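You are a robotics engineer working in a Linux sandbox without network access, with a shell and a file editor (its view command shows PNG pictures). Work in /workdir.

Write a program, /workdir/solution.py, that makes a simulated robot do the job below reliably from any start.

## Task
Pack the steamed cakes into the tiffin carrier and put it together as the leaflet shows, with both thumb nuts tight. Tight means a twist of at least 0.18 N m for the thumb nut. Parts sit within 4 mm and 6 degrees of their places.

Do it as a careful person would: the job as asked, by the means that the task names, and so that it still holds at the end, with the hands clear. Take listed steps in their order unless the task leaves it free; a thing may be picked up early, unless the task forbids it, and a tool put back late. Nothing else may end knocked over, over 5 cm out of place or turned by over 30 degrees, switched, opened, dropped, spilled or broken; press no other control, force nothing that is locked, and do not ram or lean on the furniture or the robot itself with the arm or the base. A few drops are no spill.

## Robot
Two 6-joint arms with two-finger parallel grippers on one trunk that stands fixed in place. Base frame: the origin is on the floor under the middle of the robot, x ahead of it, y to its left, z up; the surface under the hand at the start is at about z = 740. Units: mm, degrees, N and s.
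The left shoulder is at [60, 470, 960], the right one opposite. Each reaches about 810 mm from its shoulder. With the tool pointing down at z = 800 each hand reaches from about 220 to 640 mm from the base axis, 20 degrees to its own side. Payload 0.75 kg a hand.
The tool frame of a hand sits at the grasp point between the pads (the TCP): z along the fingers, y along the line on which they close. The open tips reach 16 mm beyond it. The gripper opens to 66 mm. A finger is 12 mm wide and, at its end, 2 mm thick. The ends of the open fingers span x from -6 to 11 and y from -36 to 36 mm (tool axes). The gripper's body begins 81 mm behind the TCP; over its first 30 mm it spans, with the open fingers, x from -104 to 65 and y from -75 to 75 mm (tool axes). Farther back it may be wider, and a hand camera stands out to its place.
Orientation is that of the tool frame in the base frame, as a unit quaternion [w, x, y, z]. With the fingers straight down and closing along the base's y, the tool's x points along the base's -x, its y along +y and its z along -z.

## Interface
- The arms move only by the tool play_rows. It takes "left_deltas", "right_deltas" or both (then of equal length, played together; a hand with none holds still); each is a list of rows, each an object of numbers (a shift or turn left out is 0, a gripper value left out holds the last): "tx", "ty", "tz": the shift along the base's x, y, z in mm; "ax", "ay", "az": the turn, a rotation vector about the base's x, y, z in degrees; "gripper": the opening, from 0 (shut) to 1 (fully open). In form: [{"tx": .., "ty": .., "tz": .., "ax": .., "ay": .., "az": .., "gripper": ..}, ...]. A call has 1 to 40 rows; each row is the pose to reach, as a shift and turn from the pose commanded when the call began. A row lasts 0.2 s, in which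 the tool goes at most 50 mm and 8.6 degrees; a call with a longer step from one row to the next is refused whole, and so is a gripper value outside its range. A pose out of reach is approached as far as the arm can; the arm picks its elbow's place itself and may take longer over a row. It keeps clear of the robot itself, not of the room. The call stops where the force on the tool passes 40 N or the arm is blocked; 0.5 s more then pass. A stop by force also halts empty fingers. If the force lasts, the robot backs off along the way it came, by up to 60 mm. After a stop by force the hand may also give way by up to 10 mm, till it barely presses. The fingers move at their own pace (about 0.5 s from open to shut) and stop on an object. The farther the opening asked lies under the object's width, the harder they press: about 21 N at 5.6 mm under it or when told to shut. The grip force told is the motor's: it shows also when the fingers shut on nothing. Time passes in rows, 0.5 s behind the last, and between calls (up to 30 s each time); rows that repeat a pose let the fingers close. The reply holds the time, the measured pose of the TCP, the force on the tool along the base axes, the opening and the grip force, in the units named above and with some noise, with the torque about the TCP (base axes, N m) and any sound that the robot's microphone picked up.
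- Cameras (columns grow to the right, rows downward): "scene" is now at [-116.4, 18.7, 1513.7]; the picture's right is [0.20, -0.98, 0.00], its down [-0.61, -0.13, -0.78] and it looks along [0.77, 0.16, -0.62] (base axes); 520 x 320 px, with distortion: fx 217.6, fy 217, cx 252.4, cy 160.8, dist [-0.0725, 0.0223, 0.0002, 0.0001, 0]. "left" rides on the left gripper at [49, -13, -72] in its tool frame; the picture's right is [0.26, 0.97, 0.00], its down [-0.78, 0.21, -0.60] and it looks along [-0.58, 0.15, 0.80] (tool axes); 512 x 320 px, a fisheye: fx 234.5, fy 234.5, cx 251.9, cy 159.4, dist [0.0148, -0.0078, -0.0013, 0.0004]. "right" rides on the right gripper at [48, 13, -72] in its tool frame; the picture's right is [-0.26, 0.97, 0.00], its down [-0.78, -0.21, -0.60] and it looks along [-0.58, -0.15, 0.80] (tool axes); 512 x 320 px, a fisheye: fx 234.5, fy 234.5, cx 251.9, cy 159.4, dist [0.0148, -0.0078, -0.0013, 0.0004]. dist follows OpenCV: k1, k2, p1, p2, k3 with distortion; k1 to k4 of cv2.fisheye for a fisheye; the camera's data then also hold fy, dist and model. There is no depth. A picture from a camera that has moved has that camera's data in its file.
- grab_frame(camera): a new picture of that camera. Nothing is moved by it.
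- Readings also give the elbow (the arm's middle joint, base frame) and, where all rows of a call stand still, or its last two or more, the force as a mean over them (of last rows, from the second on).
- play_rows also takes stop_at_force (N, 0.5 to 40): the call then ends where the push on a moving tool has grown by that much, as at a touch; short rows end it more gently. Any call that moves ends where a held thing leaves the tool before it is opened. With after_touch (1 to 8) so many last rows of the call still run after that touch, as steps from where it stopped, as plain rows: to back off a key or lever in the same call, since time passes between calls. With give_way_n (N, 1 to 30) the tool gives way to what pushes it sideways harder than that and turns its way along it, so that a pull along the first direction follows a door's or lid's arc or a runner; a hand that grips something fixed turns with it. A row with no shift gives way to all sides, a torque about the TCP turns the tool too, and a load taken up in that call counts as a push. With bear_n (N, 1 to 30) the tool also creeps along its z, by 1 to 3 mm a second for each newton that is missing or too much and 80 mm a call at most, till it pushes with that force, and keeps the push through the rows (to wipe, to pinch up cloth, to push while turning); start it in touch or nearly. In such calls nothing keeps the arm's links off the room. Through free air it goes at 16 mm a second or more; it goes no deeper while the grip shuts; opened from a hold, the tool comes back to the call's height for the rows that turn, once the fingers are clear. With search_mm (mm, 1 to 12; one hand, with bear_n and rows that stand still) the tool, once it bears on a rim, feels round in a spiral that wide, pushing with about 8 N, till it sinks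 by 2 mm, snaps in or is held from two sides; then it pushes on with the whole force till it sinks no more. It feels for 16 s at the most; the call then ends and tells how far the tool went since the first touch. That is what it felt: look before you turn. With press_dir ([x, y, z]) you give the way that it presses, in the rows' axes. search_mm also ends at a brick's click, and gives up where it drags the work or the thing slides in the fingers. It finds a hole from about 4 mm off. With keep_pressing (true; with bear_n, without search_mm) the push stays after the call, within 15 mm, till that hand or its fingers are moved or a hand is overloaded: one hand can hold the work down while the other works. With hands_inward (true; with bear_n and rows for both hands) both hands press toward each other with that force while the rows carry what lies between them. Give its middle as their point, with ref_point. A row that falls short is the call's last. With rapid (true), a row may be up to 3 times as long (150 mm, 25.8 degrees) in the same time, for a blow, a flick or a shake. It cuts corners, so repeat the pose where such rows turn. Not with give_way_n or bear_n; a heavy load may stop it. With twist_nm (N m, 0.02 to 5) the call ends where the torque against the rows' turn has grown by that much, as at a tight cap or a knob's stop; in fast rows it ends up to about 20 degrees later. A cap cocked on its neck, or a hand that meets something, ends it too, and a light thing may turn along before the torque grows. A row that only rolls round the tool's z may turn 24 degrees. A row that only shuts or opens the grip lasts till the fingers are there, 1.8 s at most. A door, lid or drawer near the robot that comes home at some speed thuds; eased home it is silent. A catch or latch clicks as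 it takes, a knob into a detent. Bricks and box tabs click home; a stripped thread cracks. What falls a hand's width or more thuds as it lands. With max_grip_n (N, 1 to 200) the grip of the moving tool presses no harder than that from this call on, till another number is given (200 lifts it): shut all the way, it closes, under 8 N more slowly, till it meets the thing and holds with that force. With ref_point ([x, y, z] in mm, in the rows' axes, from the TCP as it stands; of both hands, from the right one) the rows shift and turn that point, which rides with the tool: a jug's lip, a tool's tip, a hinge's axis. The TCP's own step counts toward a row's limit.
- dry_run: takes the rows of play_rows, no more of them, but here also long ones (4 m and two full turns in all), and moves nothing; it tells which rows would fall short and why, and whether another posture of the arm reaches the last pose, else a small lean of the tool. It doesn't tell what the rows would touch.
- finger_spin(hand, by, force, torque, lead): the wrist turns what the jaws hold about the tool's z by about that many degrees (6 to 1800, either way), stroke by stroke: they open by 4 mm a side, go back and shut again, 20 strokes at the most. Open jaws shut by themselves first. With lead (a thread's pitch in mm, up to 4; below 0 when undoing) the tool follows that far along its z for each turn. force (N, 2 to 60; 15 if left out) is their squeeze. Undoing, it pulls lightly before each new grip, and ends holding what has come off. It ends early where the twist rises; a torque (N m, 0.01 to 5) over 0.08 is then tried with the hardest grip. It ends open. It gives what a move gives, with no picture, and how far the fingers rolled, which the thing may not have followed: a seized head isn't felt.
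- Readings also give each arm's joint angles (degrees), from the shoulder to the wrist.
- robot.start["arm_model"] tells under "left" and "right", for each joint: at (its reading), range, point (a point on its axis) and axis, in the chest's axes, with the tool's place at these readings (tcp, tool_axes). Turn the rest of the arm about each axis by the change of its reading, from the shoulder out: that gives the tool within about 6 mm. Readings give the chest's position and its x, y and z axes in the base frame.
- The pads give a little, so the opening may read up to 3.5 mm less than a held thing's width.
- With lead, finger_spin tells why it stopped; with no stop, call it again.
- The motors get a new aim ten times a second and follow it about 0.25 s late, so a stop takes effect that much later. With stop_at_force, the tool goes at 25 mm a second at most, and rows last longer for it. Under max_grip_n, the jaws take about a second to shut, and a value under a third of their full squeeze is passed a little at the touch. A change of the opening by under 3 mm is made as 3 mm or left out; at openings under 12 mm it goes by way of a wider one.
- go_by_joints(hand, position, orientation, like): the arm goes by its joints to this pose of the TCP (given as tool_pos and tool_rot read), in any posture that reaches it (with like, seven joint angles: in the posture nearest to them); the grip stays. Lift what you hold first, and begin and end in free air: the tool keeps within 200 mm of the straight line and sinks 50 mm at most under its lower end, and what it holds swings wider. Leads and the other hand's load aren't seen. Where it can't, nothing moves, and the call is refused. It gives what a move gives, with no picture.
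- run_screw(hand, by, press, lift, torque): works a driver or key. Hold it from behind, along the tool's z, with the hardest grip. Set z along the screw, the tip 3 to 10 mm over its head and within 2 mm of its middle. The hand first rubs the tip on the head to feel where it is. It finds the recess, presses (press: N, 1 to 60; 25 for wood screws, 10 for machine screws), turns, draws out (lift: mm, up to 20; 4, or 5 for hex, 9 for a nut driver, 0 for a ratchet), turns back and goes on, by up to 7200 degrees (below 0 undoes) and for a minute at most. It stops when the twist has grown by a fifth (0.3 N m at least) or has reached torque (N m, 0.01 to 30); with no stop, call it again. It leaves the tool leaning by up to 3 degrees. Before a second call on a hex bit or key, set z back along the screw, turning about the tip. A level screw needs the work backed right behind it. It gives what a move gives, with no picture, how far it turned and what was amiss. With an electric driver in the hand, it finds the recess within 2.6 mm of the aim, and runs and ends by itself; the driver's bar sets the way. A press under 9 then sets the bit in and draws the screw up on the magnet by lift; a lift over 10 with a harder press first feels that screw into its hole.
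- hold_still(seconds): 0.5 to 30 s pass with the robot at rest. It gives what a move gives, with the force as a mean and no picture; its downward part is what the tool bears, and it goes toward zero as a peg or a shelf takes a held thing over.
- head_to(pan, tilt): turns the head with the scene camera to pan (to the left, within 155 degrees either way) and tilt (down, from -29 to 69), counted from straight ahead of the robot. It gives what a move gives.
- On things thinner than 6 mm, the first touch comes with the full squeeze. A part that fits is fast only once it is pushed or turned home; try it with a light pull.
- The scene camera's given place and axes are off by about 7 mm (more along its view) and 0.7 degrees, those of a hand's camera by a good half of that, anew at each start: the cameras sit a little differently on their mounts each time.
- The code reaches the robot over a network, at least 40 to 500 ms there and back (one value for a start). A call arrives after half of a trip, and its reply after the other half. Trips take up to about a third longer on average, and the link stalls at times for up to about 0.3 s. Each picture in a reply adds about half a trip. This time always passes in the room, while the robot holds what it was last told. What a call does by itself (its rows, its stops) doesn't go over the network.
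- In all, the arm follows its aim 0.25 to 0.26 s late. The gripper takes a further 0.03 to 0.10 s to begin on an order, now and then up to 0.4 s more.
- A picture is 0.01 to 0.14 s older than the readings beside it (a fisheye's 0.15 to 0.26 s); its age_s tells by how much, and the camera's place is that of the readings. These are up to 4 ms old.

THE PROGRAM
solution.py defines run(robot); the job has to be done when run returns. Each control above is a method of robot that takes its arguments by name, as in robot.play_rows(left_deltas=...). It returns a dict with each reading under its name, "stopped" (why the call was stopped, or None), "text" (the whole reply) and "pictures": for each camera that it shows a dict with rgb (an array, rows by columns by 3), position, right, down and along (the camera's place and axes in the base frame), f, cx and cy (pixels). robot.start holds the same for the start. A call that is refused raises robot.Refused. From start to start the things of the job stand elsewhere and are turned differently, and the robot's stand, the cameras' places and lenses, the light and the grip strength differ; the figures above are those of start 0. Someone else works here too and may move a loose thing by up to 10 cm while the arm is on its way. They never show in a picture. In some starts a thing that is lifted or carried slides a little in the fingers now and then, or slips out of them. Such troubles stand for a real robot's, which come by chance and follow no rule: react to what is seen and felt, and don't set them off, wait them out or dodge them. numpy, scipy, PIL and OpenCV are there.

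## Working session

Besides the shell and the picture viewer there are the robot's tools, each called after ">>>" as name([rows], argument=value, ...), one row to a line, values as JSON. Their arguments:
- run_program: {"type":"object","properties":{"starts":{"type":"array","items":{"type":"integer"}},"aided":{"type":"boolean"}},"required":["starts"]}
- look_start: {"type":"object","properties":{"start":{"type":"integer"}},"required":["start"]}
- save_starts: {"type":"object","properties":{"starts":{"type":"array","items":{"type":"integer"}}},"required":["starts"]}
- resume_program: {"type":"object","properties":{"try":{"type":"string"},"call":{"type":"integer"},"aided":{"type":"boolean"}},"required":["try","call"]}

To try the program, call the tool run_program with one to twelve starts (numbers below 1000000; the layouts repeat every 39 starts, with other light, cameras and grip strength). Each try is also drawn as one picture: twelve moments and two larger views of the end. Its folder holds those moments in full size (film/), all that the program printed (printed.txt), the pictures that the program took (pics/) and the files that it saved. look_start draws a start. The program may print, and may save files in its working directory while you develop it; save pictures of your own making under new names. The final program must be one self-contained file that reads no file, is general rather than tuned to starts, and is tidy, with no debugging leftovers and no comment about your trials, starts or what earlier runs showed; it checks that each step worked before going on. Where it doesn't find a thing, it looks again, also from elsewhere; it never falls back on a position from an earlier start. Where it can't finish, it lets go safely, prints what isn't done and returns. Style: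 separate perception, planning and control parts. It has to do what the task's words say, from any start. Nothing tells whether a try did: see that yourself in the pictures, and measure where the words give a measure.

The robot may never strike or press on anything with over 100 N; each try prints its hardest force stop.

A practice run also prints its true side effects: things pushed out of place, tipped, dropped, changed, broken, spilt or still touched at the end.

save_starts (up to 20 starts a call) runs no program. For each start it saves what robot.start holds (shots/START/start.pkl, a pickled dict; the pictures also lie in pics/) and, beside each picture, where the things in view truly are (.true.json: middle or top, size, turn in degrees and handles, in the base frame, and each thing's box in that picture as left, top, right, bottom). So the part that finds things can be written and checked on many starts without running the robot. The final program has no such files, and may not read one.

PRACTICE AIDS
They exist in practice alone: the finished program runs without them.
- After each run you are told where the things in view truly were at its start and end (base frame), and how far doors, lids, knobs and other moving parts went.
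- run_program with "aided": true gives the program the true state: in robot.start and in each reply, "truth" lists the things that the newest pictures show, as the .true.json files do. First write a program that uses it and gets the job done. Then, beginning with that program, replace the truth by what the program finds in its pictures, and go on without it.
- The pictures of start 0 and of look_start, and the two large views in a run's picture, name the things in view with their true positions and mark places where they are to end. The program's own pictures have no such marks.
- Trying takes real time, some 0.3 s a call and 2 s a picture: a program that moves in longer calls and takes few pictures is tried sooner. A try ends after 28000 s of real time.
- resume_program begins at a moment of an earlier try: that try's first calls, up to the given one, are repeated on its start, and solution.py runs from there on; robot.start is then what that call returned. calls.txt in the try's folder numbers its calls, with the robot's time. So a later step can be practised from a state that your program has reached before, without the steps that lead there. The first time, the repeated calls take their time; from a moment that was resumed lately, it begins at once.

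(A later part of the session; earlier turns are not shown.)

```bash
cd /workdir && ls -la . src dev && wc -l src/*.py dev/*.py && cat src/a_geom.py src/b_solids.py src/c_shapes.py
```

```text
.:
total 96
drwxr-xr-x 10 agent agent  4096 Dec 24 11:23 .
drwxr-xr-x 22 root  root   4096 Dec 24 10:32 ..
drwxr-xr-x  2 agent agent  4096 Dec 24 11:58 dev
drwxr-xr-x  3 agent agent  4096 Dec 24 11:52 old
drwxr-xr-x  2 agent agent  4096 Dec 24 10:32 pics
drwxr-xr-x 12 agent agent  4096 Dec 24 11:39 runs
drwxr-xr-x 41 agent agent  4096 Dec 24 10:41 shots
-rw-r--r--  1 agent agent 53850 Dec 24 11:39 solution.py
drwxr-xr-x  2 agent agent  4096 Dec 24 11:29 src
drwxr-xr-x  3 agent agent  4096 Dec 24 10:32 start0
drwxr-xr-x  2 agent agent  4096 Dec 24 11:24 v

dev:
total 180
drwxr-xr-x  2 agent agent  4096 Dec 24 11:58 .
drwxr-xr-x 10 agent agent  4096 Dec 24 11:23 ..
-rw-r--r--  1 agent agent  3566 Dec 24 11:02 ba.py
-rw-r--r--  1 agent agent  3584 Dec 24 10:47 base.py
-rw-r--r--  1 agent agent  1010 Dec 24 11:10 colours.json
-rw-r--r--  1 agent agent   901 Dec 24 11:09 colours_new.json
-rw-r--r--  1 agent agent  3563 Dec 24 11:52 debug.py
-rw-r--r--  1 agent agent  2409 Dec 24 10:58 fitfinger.py
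-rw-r--r--  1 agent agent  3508 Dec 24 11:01 fitfinger2.py
-rw-r--r--  1 agent agent   985 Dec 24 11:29 jr.py
-rw-r--r--  1 agent agent  1611 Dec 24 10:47 kin.py
-rw-r--r--  1 agent agent  2013 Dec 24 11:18 lay.py
-rw-r--r--  1 agent agent  2250 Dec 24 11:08 learncol.py
-rw-r--r--  1 agent agent   647 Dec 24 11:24 lib.py
-rwxr-xr-x  1 agent agent    57 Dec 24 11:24 mk.sh
-rw-r--r--  1 agent agent   579 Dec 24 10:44 mont.py
-rw-r--r--  1 agent agent   934 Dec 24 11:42 om.py
-rw-r--r--  1 agent agent 56971 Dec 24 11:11 poses005.pkl
-rw-r--r--  1 agent agent  4395 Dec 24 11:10 shapes0.py
-rw-r--r--  1 agent agent   663 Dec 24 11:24 t1.py
-rw-r--r--  1 agent agent   688 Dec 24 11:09 t2.py
-rw-r--r--  1 agent agent   324 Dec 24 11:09 t3.py
-rw-r--r--  1 agent agent  1070 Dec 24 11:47 t4.py
-rw-r--r--  1 agent agent   954 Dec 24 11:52 t5.py
-rw-r--r--  1 agent agent   181 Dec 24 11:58 t6.py
-rw-r--r--  1 agent agent   255 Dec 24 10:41 up.py
-rw-r--r--  1 agent agent  1280 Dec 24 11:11 x1.py
-rw-r--r--  1 agent agent  2638 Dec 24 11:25 x2.py
-rw-r--r--  1 agent agent  2594 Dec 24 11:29 x3.py
-rw-r--r--  1 agent agent  5453 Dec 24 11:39 x4.py

src:
total 84
drwxr-xr-x  2 agent agent  4096 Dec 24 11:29 .
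drwxr-xr-x 10 agent agent  4096 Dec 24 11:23 ..
-rw-r--r--  1 agent agent  5931 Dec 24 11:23 a_geom.py
-rw-r--r--  1 agent agent  5911 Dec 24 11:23 b_solids.py
-rw-r--r--  1 agent agent  4980 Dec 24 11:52 c_shapes.py
-rw-r--r--  1 agent agent 11259 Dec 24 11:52 d_view.py
-rw-r--r--  1 agent agent 10090 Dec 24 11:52 e_belief.py
-rw-r--r--  1 agent agent 14143 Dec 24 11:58 f_scene.py
-rw-r--r--  1 agent agent  1200 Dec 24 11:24 g_plan.py
-rw-r--r--  1 agent agent  4988 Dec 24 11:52 h_control.py
   169 src/a_geom.py
   120 src/b_solids.py
    80 src/c_shapes.py
   209 src/d_view.py
   225 src/e_belief.py
   266 src/f_scene.py
    26 src/g_plan.py
   110 src/h_control.py
    53 dev/ba.py
    60 dev/base.py
    56 dev/debug.py
    41 dev/fitfinger.py
    52 dev/fitfinger2.py
    16 dev/jr.py
    30 dev/kin.py
    28 dev/lay.py
    34 dev/learncol.py
    11 dev/lib.py
    11 dev/mont.py
    13 dev/om.py
    44 dev/shapes0.py
    10 dev/t1.py
    11 dev/t2.py
     7 dev/t3.py
    15 dev/t4.py
    16 dev/t5.py
     3 dev/t6.py
     7 dev/up.py
    25 dev/x1.py
    36 dev/x2.py
    37 dev/x3.py
    70 dev/x4.py
  1891 total
"""Packs six steamed cakes into a tiffin carrier and assembles it as its leaflet shows.

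Units are mm, degrees, N and s; a pose is a 4 x 4 matrix in the robot's base frame.
The parts, in order: geometry, shapes, perception, planning, control, the job.
"""
import itertools

import cv2
import numpy as np
from scipy.spatial import ConvexHull, cKDTree
from scipy.spatial.transform import Rotation

# ======================================================================================
# Geometry
# ======================================================================================

UP = np.array([0.0, 0.0, 1.0])
norm = np.linalg.norm


def unit(v):
    v = np.asarray(v, float)
    return v / np.maximum(norm(v, axis=-1, keepdims=True), 1e-12)


def turn(vector):
    """Rotation matrix of a rotation vector."""
    return Rotation.from_rotvec(np.radians(vector)).as_matrix()


def turn_of(matrix):
    """Rotation vector of a rotation matrix or pose."""
    return np.degrees(Rotation.from_matrix(matrix[:3, :3]).as_rotvec())


def about(axis, angle):
    """Rotation matrices about the x, y or z axis (0, 1 or 2), for one angle or an array of them."""
    c, s = np.cos(np.radians(angle)), np.sin(np.radians(angle))
    i, j = (axis + 1) % 3, (axis + 2) % 3
    result = np.zeros(np.shape(angle) + (3, 3))
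    result[..., axis, axis] = 1
    result[..., i, i], result[..., i, j], result[..., j, i], result[..., j, j] = c, -s, s, c
    return result


def pose(position=(0, 0, 0), rotation=None):
    result = np.eye(4)
    result[:3, 3] = position
    if rotation is not None:
        result[:3, :3] = rotation[:3, :3]
    return result


def flat_pose(x, y, z, yaw=0.0):
    return pose((x, y, z), about(2, yaw))


def inverse(p):
    return pose(-p[:3, :3].T @ p[:3, 3], p[:3, :3].T)


def apply(p, points):
    return np.asarray(points) @ p[:3, :3].T + p[:3, 3]


def shifted(p, shift):
    return pose(p[:3, 3] + shift, p)


def raised(p, height):
    return shifted(p, height * UP)


def moved(p, step):
    """The pose shifted by step[:3] and turned about its own origin by step[3:]."""
    return pose(p[:3, 3] + step[:3], turn(step[3:]) @ p[:3, :3])


def step_between(a, b):
    """The step that moves pose a to pose b."""
    return np.r_[b[:3, 3] - a[:3, 3], turn_of(b[:3, :3] @ a[:3, :3].T)]


def yaw_of(p):
    return np.degrees(np.arctan2(p[1, 0], p[0, 0]))


def tilt_of(p):
    return np.degrees(np.arccos(np.clip(p[2, 2], -1, 1)))


def wrap(angle, period=360.0):
    return (angle + period / 2) % period - period / 2


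def heading(angle):
    return about(2, angle)[..., 0]


def bearing(vector):
    return np.degrees(np.arctan2(vector[1], vector[0]))


def swing(a, b):
    """The smallest rotation that takes direction a to direction b."""
    axis = np.cross(a, b)
    return turn(unit(axis) * np.degrees(np.arctan2(norm(axis), np.dot(a, b))))



def carry_matrix(lever):
    """Maps a small step of a body at one point to its step at a point that far off."""
    result = np.eye(6)
    result[:3, 3:] = np.radians(np.cross(lever, np.eye(3)))
    return result


def root_of(covariance):
    """Columns whose outer products sum to the covariance."""
    values, vectors = np.linalg.eigh(covariance)
    return (vectors * np.sqrt(np.abs(values)))[:, values > 1e-8]


class Chain:
    """Kinematics of one arm. Its joints: waist, shoulder, elbow, forearm roll, wrist and tool roll."""

    UPPER_ARM, FOREARM, HAND = np.array([59.55, 0.0, 300.0]), 300.0, 199.8
    LOW = np.array([-120, -60, 31, -120, 14, -168])
    HIGH = np.array([120, 66, 160, 120, 122, 168])

    def __init__(self, shoulder):
        self.shoulder = np.asarray(shoulder, float)
        self.sign = -np.sign(self.shoulder[1]) * np.array([1, 0, 0, 1, 0, 1]) + [0, 1, 1, 0, 1, 0]

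    def links(self, joints):
        """The rotation after each joint, and the places of the elbow, the wrist and the TCP."""
        turns = list(itertools.accumulate(map(about, (2, 1, 1, 2, 1, 2), self.sign * joints), np.matmul))
        elbow = self.shoulder + turns[1] @ self.UPPER_ARM
        wrist = elbow + self.FOREARM * turns[2][:, 2]
        return turns, elbow, wrist, wrist + self.HAND * turns[5][:, 2]

    def tool(self, joints):
        turns, _, _, tcp = self.links(joints)
        return pose(tcp, turns[5])

    def jacobian(self, joints):
        turns, elbow, wrist, tcp = self.links(joints)
        axes = self.sign[:, None] * [t[:, k] for t, k in zip(turns, (2, 1, 1, 2, 1, 2))]
        levers = tcp - [self.shoulder, self.shoulder, elbow, wrist, wrist, wrist]
        return np.hstack([np.radians(np.cross(axes, levers)), axes]).T

    def joints(self, tool):
        """Joint angles for one pose or an array of poses; the arm is straight for one out of reach."""
        x, y, z = np.moveaxis(tool[..., :3, 3] - self.HAND * tool[..., :3, 2] - self.shoulder, -1, 0)
        upper, kink = norm(self.UPPER_ARM), np.arctan2(self.UPPER_ARM[0], self.UPPER_ARM[2])
        bend = np.arccos(np.clip((x * x + y * y + z * z - upper ** 2 - self.FOREARM ** 2)
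                                 / (2 * upper * self.FOREARM), -1, 1))
        lift = np.arctan2(np.hypot(x, y), z) - np.arctan2(self.FOREARM * np.sin(bend),
                                                          upper + self.FOREARM * np.cos(bend))
        waist, shoulder, elbow = np.degrees([np.arctan2(y, x), lift - kink, bend + kink])
        rest = about(1, -shoulder - elbow) @ about(2, -waist) @ tool[..., :3, :3]
        wrist = np.degrees([np.arctan2(rest[..., 1, 2], rest[..., 0, 2]), np.arccos(np.clip(rest[..., 2, 2], -1, 1)),
                            np.arctan2(rest[..., 2, 1], -rest[..., 2, 0])])
        return np.stack([waist, shoulder, elbow, *wrist], -1) * self.sign

    def slack(self, joints):
        """How far the joints are from the nearest end of their working ranges."""
        return np.minimum(joints - self.LOW, self.HIGH - joints).min(-1)

# ======================================================================================
# Shapes: the solids that the things and the fingers are made of
# ======================================================================================

SAMPLE_MM = 1.5


def line_samples(a, b):
    count = max(3, int(norm(b - a) / SAMPLE_MM + 0.37))
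    along = (np.arange(count)[:, None] + 0.5) / count
    return a + along * (b - a), np.tile((b - a) / count, (count, 1))


class Block:
    """A convex solid given by its corners; its top may be of another material than its sides."""

    def __init__(self, corners, material, top=None):
        self.corners = np.array(corners, float)
        self.hull = ConvexHull(self.corners)
        self.planes = np.unique(self.hull.equations.round(6), axis=0)
        self.materials = np.where(self.planes[:, 2] > 0.9, MATERIAL[top or material], MATERIAL[material])
        self.centre = self.corners.mean(0)
        self.reach = norm(self.corners - self.centre, axis=1).max()
        on = np.abs(self.corners @ self.planes[:, :3].T + self.planes[:, 3]) < 1e-2
        pairs = itertools.combinations(range(len(self.corners)), 2)
        lines = [line_samples(*self.corners[[i, j]]) for i, j in pairs if (on[i] & on[j]).sum() >= 2]
        self.samples = tuple(np.vstack(part) for part in zip(*lines))

    def edges(self, eye):
        """Points on the edges that may show from the eye, and the steps between them."""
        return self.samples

    def cast(self, eye, rays):
        """Distance to the first hit of each ray (inf for none) and the material there."""
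        height = self.planes[:, :3] @ eye + self.planes[:, 3]
        slope = rays @ self.planes[:, :3].T
        cross = -height / np.where(slope == 0, 1e-12, slope)
        entries = np.where(slope < 0, cross, -np.inf)
        enter, leave = entries.max(1), np.where(slope >= 0, cross, np.inf).min(1)
        return np.where((enter < leave) & (enter > 0), enter, np.inf), self.materials[entries.argmax(1)]

    def skin(self, spacing):
        """Points all over the surface."""
        parts = []
        for a, b, c in self.corners[self.hull.simplices]:
            count = int(max(norm(b - a), norm(c - a), norm(c - b)) / spacing) + 1
            shares = np.array([(i, j) for i in range(count + 1) for j in range(count + 1 - i)]) / count
            parts.append(a + shares @ [b - a, c - a])
        return np.vstack(parts)


def box(xs, ys, zs, material, top=None):
    return Block(list(itertools.product(xs, ys, zs)), material, top)


class Round:
    """A solid of revolution about an upright axis at (x, 0).

    Each profile entry is (radius, z, material of the surface up to the next entry).
    """

    def __init__(self, profile, x=0.0):
        self.axis = np.array([x, 0.0, 0.0])
        self.r, self.z = np.array([entry[:2] for entry in profile], float).T
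        self.materials = np.array([MATERIAL[entry[2]] for entry in profile[:-1]])
        self.centre = self.axis + UP * (self.z.min() + self.z.max()) / 2
        self.reach = np.hypot(self.r.max(), np.ptp(self.z) / 2)
        circles = [self.circle(r, z) for r, z in zip(self.r, self.z) if r > 0]
        self.samples = tuple(np.vstack(part) for part in zip(*circles))

    def circle(self, radius, z):
        count = max(16, int(2 * np.pi * radius / SAMPLE_MM + 0.37))
        angle = np.arange(count) * 2 * np.pi / count
        out = np.c_[np.cos(angle), np.sin(angle), np.zeros(count)]
        return self.axis + radius * out + z * UP, np.cross(UP, out) * 2 * np.pi * radius / count

    def edges(self, eye):
        """The circles of the profile and the outlines of the slanted surfaces."""
        eye = eye - self.axis
        parts = [self.samples]
        for r0, r1, z0, z1 in zip(self.r, self.r[1:], self.z, self.z[1:]):
            if z1 - z0 < 1:
                continue
            cosine = (r0 + (r1 - r0) / (z1 - z0) * (eye[2] - z0)) / max(norm(eye[:2]), 1e-6)
            for side in (-1, 1) if abs(cosine) < 1 else ():
                out = heading(bearing(eye) + side * np.degrees(np.arccos(cosine)))
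                parts.append(line_samples(self.axis + r0 * out + z0 * UP, self.axis + r1 * out + z1 * UP))
        return tuple(np.vstack(part) for part in zip(*parts))

    def cast(self, eye, rays):
        eye = eye - self.axis
        r0, z0, dr, dz = self.r[:-1], self.z[:-1], np.diff(self.r), np.diff(self.z)
        across, rise = rays[:, :2] @ eye[:2], rays[:, 2:]
        spread, offset = (rays[:, :2] ** 2).sum(1)[:, None], eye[:2] @ eye[:2]
        with np.errstate(all="ignore"):
            slope = dr / dz
            radius = r0 + slope * (eye[2] - z0)
            a, b = spread - (slope * rise) ** 2, across[:, None] - radius * slope * rise
            root = np.sqrt(b * b - a * (offset - radius ** 2))
            hits = np.stack([(-b - root) / a, (-b + root) / a])
            along = (eye[2] + hits * rise - z0) / dz
            level = (z0 - eye[2]) / rise
            level_along = (np.sqrt(offset + 2 * level * across[:, None] + level ** 2 * spread) - r0) / dr
            hits, along = np.where(dz == 0, level, hits), np.where(dz == 0, level_along, along)
            hits = np.where((along >= 0) & (along <= 1) & (hits > 0), hits, np.inf).min(0)
        return hits.min(1), self.materials[hits.argmin(1)]

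    def skin(self, spacing):
        parts = []
        for a, b in zip(zip(self.r, self.z), zip(self.r[1:], self.z[1:])):
            levels = np.linspace(a, b, int(np.hypot(b[0] - a[0], b[1] - a[1]) / spacing) + 2)
            parts += [self.circle(radius, z)[0] for radius, z in levels]
        return np.vstack(parts)


def skin_of(solids, spacing):
    """Points on the surface of some solids, about that far apart."""
    points = np.vstack([solid.skin(spacing) for solid in solids])
    return points[np.unique(np.rint(points / spacing), axis=0, return_index=True)[1]]


# Red, green and blue beside a work board of grey 80, and how much the brightness varies.
COLOURS = {
    "unknown": (150, 150, 150, 0.5), "robot": (35, 35, 35, 0.3),
    "board": (80, 80, 80, 0.1), "board side": (35, 35, 35, 0.4), "table": (156, 129, 99, 0.1),
    "wood": (143, 101, 68, 0.15), "wood side": (56, 38, 26, 0.2),
    "knob": (134, 96, 67, 0.1), "knob side": (100, 69, 44, 0.15),
    "steel": (169, 169, 167, 0.2), "steel side": (30, 30, 30, 0.6), "hole": (50, 50, 48, 0.5),
    "rod": (80, 68, 58, 0.4), "thread": (171, 173, 169, 0.15),
    "rim": (100, 110, 125, 0.25), "rim side": (28, 33, 50, 0.4), "enamel": (150, 146, 131, 0.15),
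    "cover": (192, 193, 189, 0.15), "cover side": (125, 120, 105, 0.2),
    "ring": (175, 148, 80, 0.2), "ring side": (76, 65, 38, 0.2),
    "brass": (165, 131, 48, 0.25), "brass side": (48, 35, 9, 0.25), "tipped brass": (120, 90, 24, 0.5),
    "cup": (106, 102, 93, 0.15), "tipped cup": (170, 166, 156, 0.25),
    "green pan": (28, 68, 45, 0.15), "yellow pan": (112, 92, 34, 0.15), "pink pan": (116, 72, 77, 0.15),
    "green cake": (122, 168, 87, 0.1), "brown cake": (94, 66, 51, 0.1), "pink cake": (183, 135, 151, 0.1)}
MATERIAL = {name: index for index, name in enumerate(COLOURS)}

TABLE_Z, BOARD_Z, BOARD_HALF = 740.0, 749.0, np.array([420.0, 160.0])
NOMINAL_YAW = -90.0                             # the board's x runs to the robot's right, its y away from it
SPAN = 76.0                                     # from the carrier's middle to each rod and lug hole
BASE_TOP, ROD_TOP, PLATE = 16.0, 187.0, 4.0     # PLATE: thickness of lugs, cover, feet and pan floors
PAN_HEIGHT, PAN_WALL, SEAT = 50.0, 61.4, 27.0   # radius of the wall's middle; offset of the ring seats
NUT_HEIGHT, CAKE_HEIGHT = 15.0, 38.0
SIDES = (-1, 1)
PANS = ("green pan", "yellow pan", "pink pan")          # from the bottom up, as on the leaflet
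CAKES = ("green cake", "brown cake", "pink cake")       # two in each of those pans


def lugs(inner, top):
    plates = [box((s * inner, s * 87), (-11, 11), (top - PLATE, top - 0.1), "steel side", "steel") for s in SIDES]
    return plates + [Round([(4.2, top, "hole"), (0, top, None)], s * SPAN) for s in SIDES]


def pan_solids(colour):
    body = Round([(0, 0, colour), (61.6, 0, colour), (63.3, 47.4, "rim side"), (63.3, PAN_HEIGHT, "rim"),
                  (59.5, PAN_HEIGHT, "enamel"), (59.5, PLATE, "enamel"), (0, PLATE, None)])
    ring = [(23.6, PLATE, "ring side"), (23.6, 11, "ring"), (20, 11, "ring side"), (20, PLATE, None)]
    return [body] + [Round(ring, s * SEAT) for s in SIDES] + lugs(62.6, PAN_HEIGHT)


def cake_solids(colour, cup="cup"):
    return [Round([(0, 0, "cup"), (17.4, 0, cup), (20.9, 22.7, colour), (21.7, 25.2, colour),
                   (20.3, 32.6, colour), (16.7, 36.6, colour), (0, CAKE_HEIGHT, None)])]


def nut_solids(face, side):
    return [Round([(0, 0, "hole"), (3, 0, face), (6.7, 0, side), (6.7, 4, face), (12.8, 4, side),
                   (12.8, NUT_HEIGHT, face), (3, NUT_HEIGHT, "hole"), (0, NUT_HEIGHT, None)])]


def gripper_solids(gap):
    """The two fingers, three pieces each, in the tool frame."""
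    blade = [(8.4, -0.3, 16), (-1.6, -0.3, 16), (8.4, 0.5, 16), (-1.6, 0.5, 16), (-8.4, 9.3, -11.3),
             (19.9, 16.8, -32.8), (-6.7, 0.9, 1), (23.1, 20.5, -49.4), (23.1, 5.1, -49.4),
             (-25.1, 18.5, -57.2), (-25.1, 5.7, -57.2)]
    knuckle = [(17.9 + 10.1 * x, y, -51 + 10.1 * z) for x, z, _ in heading(np.arange(0, 360, 30)) for y in (6.9, 22.5)]
    root = list(itertools.product((-18.6, 21.2), (6.8, 22), (-85, -60.7)))
    return [Block((np.array(piece) + [0, gap / 2, 0]) * [1, s, 1], "robot")
            for s in SIDES for piece in (blade, knuckle, root)]


SOLIDS = {
    "board": [box((-420, 420), (-160, 160), (-9, 0), "board side", "board")],
    "table": [box((-640, 640), (-205, 330), (-40, -9), "table")],
    "frame": [box((-94.3, 94.3), (-66.8, 66.8), (0, BASE_TOP - 0.6), "wood side", "wood")] + [
        Round([(2.8, BASE_TOP, "rod"), (2.8, 171, "thread"), (2.7, 186, "thread"), (2, ROD_TOP, "thread"),
               (0, ROD_TOP, None)], s * SPAN) for s in SIDES],
    "cover": [Round([(0, 0, "cover"), (63.5, 0, "cover side"), (63.5, PLATE, "cover"), (10.3, PLATE, "knob side"),
                     (10.3, 22, "knob"), (0, 22, None)])] + lugs(62.6, PLATE),
    "handle": [box((-38, 38), (-8.2, 8.2), (43.8, 58), "knob side", "knob")] + lugs(35.2, PLATE) + [
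        box((s * 35.5, s * 37.5), (-7.8, 7.8), (3, 46), "unknown") for s in SIDES],
    "nut": nut_solids("brass", "brass side"),
    **{kind: pan_solids(kind) for kind in PANS},
    **{kind: cake_solids(kind) for kind in CAKES}}

# Tipped over, the small things catch the light on other faces.
TIPPED_SOLIDS = {"nut": nut_solids("tipped brass", "tipped brass"),
                 **{kind: cake_solids(kind, "tipped cup") for kind in CAKES}}
SKINS = {kind: skin_of(solids, 3) for kind, solids in SOLIDS.items() if kind not in ("board", "table")}
```

```bash
cd /workdir && cat src/d_view.py src/e_belief.py
```

```text
# ======================================================================================
# Perception: pictures, and fitting the shapes to them
# ======================================================================================

MEAN_COLOUR = np.array([entry[:3] for entry in COLOURS.values()], float)
COLOUR_SPREAD = [entry[3] for entry in COLOURS.values()]
MISFIT = 9.0


def camera_pose(picture):
    """Where the robot reads its camera to be; z runs along the view."""
    axes = np.column_stack([picture[name] for name in ("right", "down", "along")])
    return pose(picture["position"], Rotation.from_matrix(axes).as_matrix())


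class View:
    """One picture with its lens, and the estimated pose of the camera that took it."""

    def __init__(self, picture, camera):
        self.raw = np.asarray(picture["rgb"], np.float32)
        self.image = self.raw
        self.focal = np.array([picture["f"], picture.get("fy", picture["f"])])
        self.middle = np.array([picture["cx"], picture["cy"]])
        self.fisheye = picture.get("model") == "fisheye"
        dist = np.r_[picture.get("dist", []), np.zeros(5)]
        self.dist = dist[:4] if self.fisheye else dist[[0, 1, 4]]
        self.camera = camera
        self.grid = np.dstack(np.meshgrid(*map(np.arange, self.raw.shape[1::-1])))
        self.free = np.ones(self.raw.shape[:2], bool)
        self.misfits = {}

    @property
    def pose(self):
        return self.camera.pose

    def bent(self, x):
        return x * (1 + sum(k * x ** (2 * i + 2) for i, k in enumerate(self.dist)))

    def project_local(self, points):
        side = np.maximum(np.hypot(points[..., 0], points[..., 1]), 1e-9)
        angle = np.minimum(np.arctan2(side, points[..., 2]), 1.45 if self.fisheye else 1.15)
        radius = self.bent(angle if self.fisheye else np.tan(angle))
        return points[..., :2] * (radius / side)[..., None] * self.focal + self.middle

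    def project(self, points):
        return self.project_local(apply(inverse(self.pose), points))

    def rays(self, pixels):
        """Directions in the base frame."""
        flat = (np.asarray(pixels, float) - self.middle) / self.focal
        radius = np.maximum(norm(flat, axis=-1), 1e-9)
        x = radius.copy()
        for _ in range(8):
            x += radius - self.bent(x)
        angle = x if self.fisheye else np.arctan(x)
        local = np.concatenate([flat * (np.sin(angle) / radius)[..., None], np.cos(angle)[..., None]], -1)
        return local @ self.pose[:3, :3].T

    def on_plane(self, pixels, z):
        rays = self.rays(pixels)
        return self.pose[:3, 3] + rays * ((z - self.pose[2, 3]) / np.minimum(rays[..., 2:], -1e-3))

    def inside(self, pixels, margin=2):
        size = np.array(self.raw.shape[1::-1])
        ok = ((pixels >= margin) & (pixels <= size - 1 - margin)).all(-1)
        return ok & (norm(pixels - self.middle, axis=-1) < 250 - margin) if self.fisheye else ok

    def shows(self, pixels, margin=2):
        """Whether the pixels lie in the picture and clear of the robot."""
        ok = self.inside(pixels, margin)
        index = np.where(ok[..., None], np.rint(pixels), 0).astype(int)
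        return ok & self.free[index[..., 1], index[..., 0]]

    def sample(self, pixels, image=None):
        image = self.image if image is None else image
        flat = pixels.reshape(-1, 2).astype(np.float32)
        padded = np.vstack([flat, np.zeros((256 - len(flat) % 256, 2), np.float32)]).reshape(-1, 256, 2)
        values = cv2.remap(image, padded, None, cv2.INTER_LINEAR, borderMode=cv2.BORDER_REPLICATE)
        return values.reshape((-1,) + image.shape[2:])[:len(flat)].reshape(pixels.shape[:-1] + image.shape[2:])

    def misfit(self, material):
        """How badly the colour of each pixel suits a material, from 0 to MISFIT."""
        if material not in self.misfits:
            colour, spread = MEAN_COLOUR[material], COLOUR_SPREAD[material]
            along = np.maximum(self.image @ np.float32(unit(colour)), 1)
            off = np.maximum((self.image ** 2).sum(2) - along ** 2, 0)
            value = off / (((0.04 + 0.08 * spread) * along) ** 2 + 16) + (np.log(along / norm(colour)) / (spread + 0.15)) ** 2
            self.misfits[material] = np.minimum(value, 3 if material == MATERIAL["unknown"] else MISFIT)
        return self.misfits[material]

    def misfit_at(self, pixels, materials):
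        """The same for an array of pixels, with one material for each entry along its last axis."""
        result = np.zeros(pixels.shape[:-1])
        for material in np.unique(materials):
            result[..., materials == material] = self.sample(pixels[..., materials == material, :], self.misfit(material))
        return result

    def hide(self, outlines, margin):
        """Marks the pixels behind some convex bodies, each given by points on it."""
        covered = np.zeros(self.free.shape, np.uint8)
        for points in outlines:
            local = apply(inverse(self.pose), points)
            if (local[:, 2] > 0).sum() > 2:
                pixels = np.rint(self.project_local(local[local[:, 2] > 0])).astype(np.int32)
                cv2.fillConvexPoly(covered, cv2.convexHull(pixels), 1)
        self.free &= cv2.dilate(covered, np.ones((2 * margin + 1,) * 2, np.uint8)) == 0


def cast(things, eye, rays):
    """Per ray: the distance to the first thing, that thing's index and the material."""
    depth = np.full(len(rays), np.inf)
    owner = np.full(len(rays), -1)
    material = np.full(len(rays), MATERIAL["unknown"])
    for index, thing in enumerate(things):
        at = thing.pose
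        local_eye, local_rays = apply(inverse(at), eye), rays @ at[:3, :3]
        for solid in thing.solids:
            to_centre = solid.centre - local_eye
            grazing = to_centre @ to_centre - solid.reach ** 2
            near = np.flatnonzero(local_rays @ to_centre > (np.sqrt(grazing) if grazing > 0 else -np.inf))
            if len(near):
                distance, hit = solid.cast(local_eye, local_rays[near])
                first = distance < depth[near]
                near = near[first]
                depth[near], owner[near], material[near] = distance[first], index, hit[first]
    return depth, owner, material


def visible_edges(view, things, chosen, spacing=3.0):
    """Edge points of the chosen things that should show, with the materials on both sides."""
    eye = view.pose[:3, 3]
    parts = []
    for thing in chosen:
        index, at = things.index(thing), thing.pose
        edges = [solid.edges(apply(inverse(at), eye)) for solid in thing.solids]
        piece = np.repeat(np.arange(len(edges)), [len(points) for points, _ in edges])
        local, steps = (np.vstack(part) for part in zip(*edges))
        pixels = view.project(apply(at, local))
        tangent = view.project(apply(at, local + steps)) - pixels
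        travelled = np.cumsum(np.minimum(norm(tangent, axis=1), spacing)) // spacing
        keep = np.flatnonzero((np.diff(travelled, prepend=-1) > 0) & view.shows(pixels, 4))
        parts.append((np.full(len(keep), index), 20 * index + piece[keep], local[keep], pixels[keep],
                      unit(tangent[keep] @ [[0, 1], [-1, 0]]), norm(apply(at, local[keep]) - eye, axis=1)))
    owner, piece, local, pixels, normal, distance = (np.concatenate(part) for part in zip(*parts))
    probes = pixels + np.array([-0.9, 0.9, -3.2, 3.2])[:, None, None] * normal
    depth, hit, material = (a.reshape(4, -1) for a in cast(things, eye, view.rays(probes.reshape(-1, 2))))
    depth, mine, slack = depth[:2] - distance, hit[:2] == owner, 3 + 0.035 * distance
    keep = (mine & (np.abs(depth) < 3 * slack)).any(0) & (material[0] != material[1])
    keep &= (depth.max(0) > -0.4 * slack) & (mine | (depth > -0.3 * slack)).all(0) & (depth.min(0) > -3 * slack)
    shades = np.einsum("knc,nc->kn", MEAN_COLOUR[material], CONTRAST[material[0], material[1]])
    keep &= np.maximum(shades[0] - shades[2], shades[3] - shades[1]) <= 0.7 * (shades[1] - shades[0])
    return dict(owner=owner[keep], piece=piece[keep], local=local[keep], pixels=pixels[keep], normal=normal[keep],
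                material=material[:2].T[keep])


def match_edges(view, edges, reach):
    """Finds each edge along its normal; gives the offsets and how clear the finds are."""
    offsets = np.arange(-reach - 2, reach + 2.1, 0.5)
    normal = edges["normal"]
    tangent = normal @ [[0, 1], [-1, 0]]
    line = edges["pixels"][:, None] + offsets[:, None] * normal[:, None]
    profile = sum(view.sample(line + k * tangent[:, None]) for k in (-1, 0, 1)) / 3
    step = (profile[:, 6:] + profile[:, 5:-1] + profile[:, 4:-2] - profile[:, 2:-4] - profile[:, 1:-5] - profile[:, :-6]) / 3
    offsets, line = offsets[3:-3], line[:, 3:-3]
    first, second = edges["material"].T
    expected = CONTRAST[first, second]
    signed = np.einsum("nlc,nc->nl", step, expected)
    strength = np.where(expected.any(1)[:, None], signed, norm(step, axis=2)) * view.shows(line, 3)
    inner = strength[:, 1:-1]
    peak = (inner >= strength[:, :-2]) & (inner > strength[:, 2:]) & (inner > 5)
    score = np.where(peak, np.sqrt(np.abs(inner)) * np.exp(-0.5 * (offsets[1:-1] / (0.7 * reach)) ** 2), 0)
    rows, best = np.arange(len(score)), score.argmax(1) + 1
    before, at, after = (strength[rows, best + k] for k in (-1, 0, 1))
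    fine = 0.25 * (before - after) / np.minimum(before - 2 * at + after, -1e-6)
    return offsets[best] + np.clip(fine, -0.5, 0.5), np.where(score.max(1) > 0, np.clip(at / 30, 0, 1), 0)


def contrast_table():
    """For each pair of materials, the colour direction that tells them apart best."""
    scatter = [np.outer(colour, colour) * spread ** 2 + np.eye(3) * 14 ** 2 for *colour, spread in COLOURS.values()]
    table = np.zeros((len(scatter), len(scatter), 3))
    for i, j in itertools.permutations(range(len(scatter)), 2):
        if MATERIAL["unknown"] not in (i, j) or MATERIAL["robot"] in (i, j):
            both = scatter[i] + scatter[j]
            table[i, j] = unit(np.linalg.solve(0.25 * both + np.eye(3) * 15 ** 2, MEAN_COLOUR[j] - MEAN_COLOUR[i]))
    return table


CONTRAST = contrast_table()


def edge_maps(view, edges, reach):
    """For each edge point, a map of how much the picture around it looks like that edge."""
    smooth = cv2.GaussianBlur(view.image, (0, 0), 0.8)
    slopes = np.dstack([cv2.Sobel(smooth, cv2.CV_32F, 1, 0), cv2.Sobel(smooth, cv2.CV_32F, 0, 1)]) / 8
    slopes /= norm(slopes, axis=2, keepdims=True) + 4
    seen = view.shows(view.grid)
    padded = np.pad(slopes * seen[..., None], ((reach, reach), (reach, reach), (0, 0)))
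    hidden = np.pad(~seen, reach, constant_values=True)
    maps = []
    for (u, v), normal, pair in zip(np.rint(edges["pixels"]).astype(int), edges["normal"], edges["material"]):
        window = np.s_[v:v + 2 * reach + 1, u:u + 2 * reach + 1]
        across = padded[window][..., :3] * np.float32(normal[0]) + padded[window][..., 3:] * np.float32(normal[1])
        expected = CONTRAST[tuple(pair)].astype(np.float32)
        likeness = np.maximum(across @ expected, 0) ** 2 if expected.any() else 0.6 * (across ** 2).sum(2)
        maps.append(np.where(hidden[window], 0.12, likeness))
    return np.array(maps, np.float32)


class Node:
    """Something whose pose is estimated: it rides on a parent, or stands in the room if that is None."""

    solids = ()

    def __init__(self, local, parent=None):
        self.local, self.parent, self.slot = local, parent, None

    @property
    def pose(self):
        return self.local if self.parent is None else self.parent.pose @ self.local

    @property
    def place(self):
        return self.pose[:3, 3]

    def nudged(self, local, step):
        return moved(local, step)

    def effect(self):
        """How a small step of the node, in its parent's axes, moves it in the room."""
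        return np.eye(6) if self.parent is None else np.kron(np.eye(2), self.parent.pose[:3, :3])

    def rides_on(self, other):
        """Whether this is the other node, or moves with it."""
        return self is other or self.parent is not None and self.parent.rides_on(other)


class Thing(Node):
    """The board, the table, a cake or a part of the carrier."""

    def __init__(self, kind):
        super().__init__(np.eye(4))
        self.kind, self.family, self.found = kind, kind.split()[-1], False
        self.small = kind in TIPPED_SOLIDS

    @property
    def solids(self):
        return (TIPPED_SOLIDS if self.small and tilt_of(self.pose) > 38 else SOLIDS)[self.kind]

    def spread(self, across, up=0.0, tilt=0.0, yaw=0.0):
        """Steps for Belief.loosen; a round thing gets none about its own axis."""
        steps = np.diag(np.array([across, across, up, tilt, tilt, tilt if self.small else yaw], float))
        if self.small:
            steps[3:, 3:] -= tilt * np.outer(self.local[:3, 2], self.local[:3, 2])
        return steps


class Linkage(Node):
    """An arm's tool, known from the readings and the estimated errors of the six joint angles."""

    def __init__(self, chain):
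        super().__init__(np.zeros(6))
        self.chain, self.joints, self.read = chain, None, None
        self.known = None, None, None

    @property
    def pose(self):
        if self.known[0] is not self.local or self.known[1] is not self.read:
            change = self.chain.tool(self.joints + self.local) @ inverse(self.chain.tool(self.joints))
            self.known = self.local, self.read, change @ self.read
        return self.known[2]

    def nudged(self, local, step):
        return local + step

    def effect(self):
        return self.chain.jacobian(self.joints + self.local)


class Belief:
    """The nodes and the joint covariance of their errors, six numbers each: a Kalman filter."""

    def __init__(self):
        self.nodes = []
        self.covariance = np.zeros((0, 0))

    def add(self, node, spread):
        self.covariance = np.pad(self.covariance, (0, 6))
        node.slot = slice(6 * len(self.nodes), 6 * len(self.nodes) + 6)
        self.nodes.append(node)
        self.loosen(node, spread)
        return node

    def loosen(self, node, spread):
        """Adds doubt: six standard deviations of the node's own step, or a matrix of such steps."""
        modes = np.diag(spread) if np.ndim(spread) == 1 else spread
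        self.covariance[node.slot, node.slot] += modes @ modes.T

    def fade(self, node, share):
        """Keeps only a share of what the node's error has in common with its past."""
        self.covariance[node.slot] *= share
        self.covariance[:, node.slot] *= share

    def put(self, node, local, spread, parent=None):
        """Starts afresh on a node's pose."""
        node.local, node.parent = local, parent
        self.fade(node, 0)
        self.loosen(node, spread)

    def slope(self, node):
        """How the errors of all nodes move this one in the room."""
        result = np.zeros((6, len(self.covariance))) if node.parent is None else self.carried(node.parent, node.place)
        result[:, node.slot] = node.effect()
        return result

    def carried(self, node, point):
        """How the errors move a point that rides on the node."""
        return carry_matrix(point - node.place) @ self.slope(node)

    def attach(self, node, parent):
        """Lets the node ride on another parent from now on, where it is."""
        at, slope = node.pose, self.slope(node)
        node.parent = parent
        node.local = at if parent is None else inverse(parent.pose) @ at
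        change = np.eye(len(self.covariance))
        change[node.slot] = node.effect().T @ (slope if parent is None else slope - self.carried(parent, at[:3, 3]))
        self.covariance = change @ self.covariance @ change.T

    def doubt(self, node, other, point=None):
        """Standard deviations of where a point of one node is, and how it is turned, beside another."""
        point = node.place if point is None else point
        slope = self.carried(node, point) - self.carried(other, point)
        return np.sqrt(np.abs(np.diag(slope @ self.covariance @ slope.T)))

    def saved(self):
        return [node.local for node in self.nodes], self.covariance.copy()

    def restore(self, saved, steps=None):
        self.covariance = saved[1].copy()
        for node, local in zip(self.nodes, saved[0]):
            node.local = local if steps is None else node.nudged(local, steps[node.slot])


class Fit:
    """Corrects the belief by one picture, matching the edges of the chosen things.

    The other things only hide what lies behind them.
    """

    EDGES_PER_PIECE = 60    # the errors along one solid's edges do not average out beyond so many

    def __init__(self, belief, view, things, chosen):
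        self.belief, self.view, self.things, self.chosen = belief, view, list(things), list(chosen)
        self.before = belief.saved()
        self.modes = root_of(belief.covariance)
        self.x = np.zeros(self.modes.shape[1])
        self.spread = np.eye(len(self.x))
        self.edges, self.good = None, None

    def set(self, x):
        self.x = x
        self.belief.restore(self.before, self.modes @ x)

    def slopes(self, edges):
        """How each mode of the belief moves each edge point in the picture."""
        result = np.zeros((len(edges["owner"]), 2, len(self.x)))
        camera = self.view.camera
        for index in np.unique(edges["owner"]):
            thing, mine = self.things[index], edges["owner"] == index
            points = apply(thing.pose, edges["local"][mine])
            gains = (self.view.project(points[:, None] + 0.01 * np.eye(3)) - edges["pixels"][mine, None]) * 100
            gains = gains.transpose(0, 2, 1)
            gains = np.dstack([gains, np.radians(np.cross((points - thing.place)[:, None], gains))])
            result[mine] = gains @ ((self.belief.slope(thing) - self.belief.carried(camera, thing.place)) @ self.modes)
        return result

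    def search(self, particles=800):
        """Looks for the best match anywhere within the belief's doubt."""
        edges = visible_edges(self.view, self.things, self.chosen)
        if len(edges["owner"]) < 8:
            return self
        edges = {key: value[::len(value) // 300 + 1] for key, value in edges.items()}
        slopes = self.slopes(edges)
        reach = int(min(2.5 * np.percentile(norm(slopes, axis=2), 80), 45))
        if reach < 3:
            return self
        count, reach = len(slopes), max(reach, 6)
        stiffness, axes = np.linalg.eigh(np.einsum("nik,nil->kl", slopes, slopes) / count)
        main = np.flatnonzero(stiffness > min(0.5, stiffness[-1] / 2))[-9:]
        stiffness, axes = stiffness[main], axes[:, main]
        slopes = (slopes @ axes).reshape(2 * count, -1)
        maps, rng = edge_maps(self.view, edges, reach), np.random.default_rng(0)
        crowd = np.vstack([np.zeros(len(main)), 1.2 * rng.normal(size=(3 * particles, len(main)))])
        for blur in [b for b in (7, 5, 4, 3, 2, 1.5, 1, 0.7) if b <= 0.4 * reach]:
            size = 2 * int(0.6 * blur) + 1
            stack = cv2.dilate(maps.reshape(-1, maps.shape[2]), np.ones((size, size), np.uint8))
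            stack = cv2.GaussianBlur(stack, (0, 0), 0.5 * blur).reshape(maps.shape)
            stride = 1 / np.sqrt(stiffness / (0.5 * blur) ** 2 + 6)
            for _ in range(3):
                at = np.clip(np.rint(slopes @ crowd.T).astype(int) + reach, 0, 2 * reach)
                score = stack[np.arange(count)[:, None], at[1::2], at[::2]].mean(0)
                best = crowd[np.argsort(0.002 * ((crowd + self.x @ axes) ** 2).sum(1) - score)[:particles // 16]]
                crowd = np.repeat(best, 15, 0)
                crowd = np.vstack([best, crowd + stride * rng.normal(size=crowd.shape)])
        self.set(self.x + axes @ crowd[0])
        return self

    def refine(self, reaches=(4, 3, 2, 2)):
        """Pulls the edges onto the picture's, paying less and less heed to strays."""
        for reach in reaches:
            edges = visible_edges(self.view, self.things, self.chosen)
            offset, clearness = match_edges(self.view, edges, reach)
            slopes = np.einsum("ni,nik->nk", edges["normal"], self.slopes(edges))
            share = 1 / (1 + np.bincount(edges["piece"])[edges["piece"]] / self.EDGES_PER_PIECE)
            step = np.zeros(len(self.x))
            for scale in (0.6 * reach, 0.4 * reach, 0.3 * reach):
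                weight = 2 * share * clearness / (1 + ((offset - slopes @ step) / scale) ** 2) ** 2
                self.spread = np.linalg.inv(slopes.T * weight @ slopes + np.eye(len(step)))
                step = self.spread @ (slopes.T @ (weight * offset) - self.x)
            self.set(self.x + step)
            self.edges, self.good = edges, (clearness > 0.25) & (np.abs(offset - slopes @ step) < 1.3)
        return self

    def support(self, *things):
        """How many edge points of these things should show, and which share of them was found."""
        mine = np.isin(self.edges["owner"], [self.things.index(thing) for thing in things])
        return mine.sum(), self.good[mine].sum() / max(mine.sum(), 1)

    def keep(self):
        self.set(self.x)
        self.belief.covariance = self.modes @ self.spread @ self.modes.T

    def undo(self):
        self.belief.restore(self.before)
```

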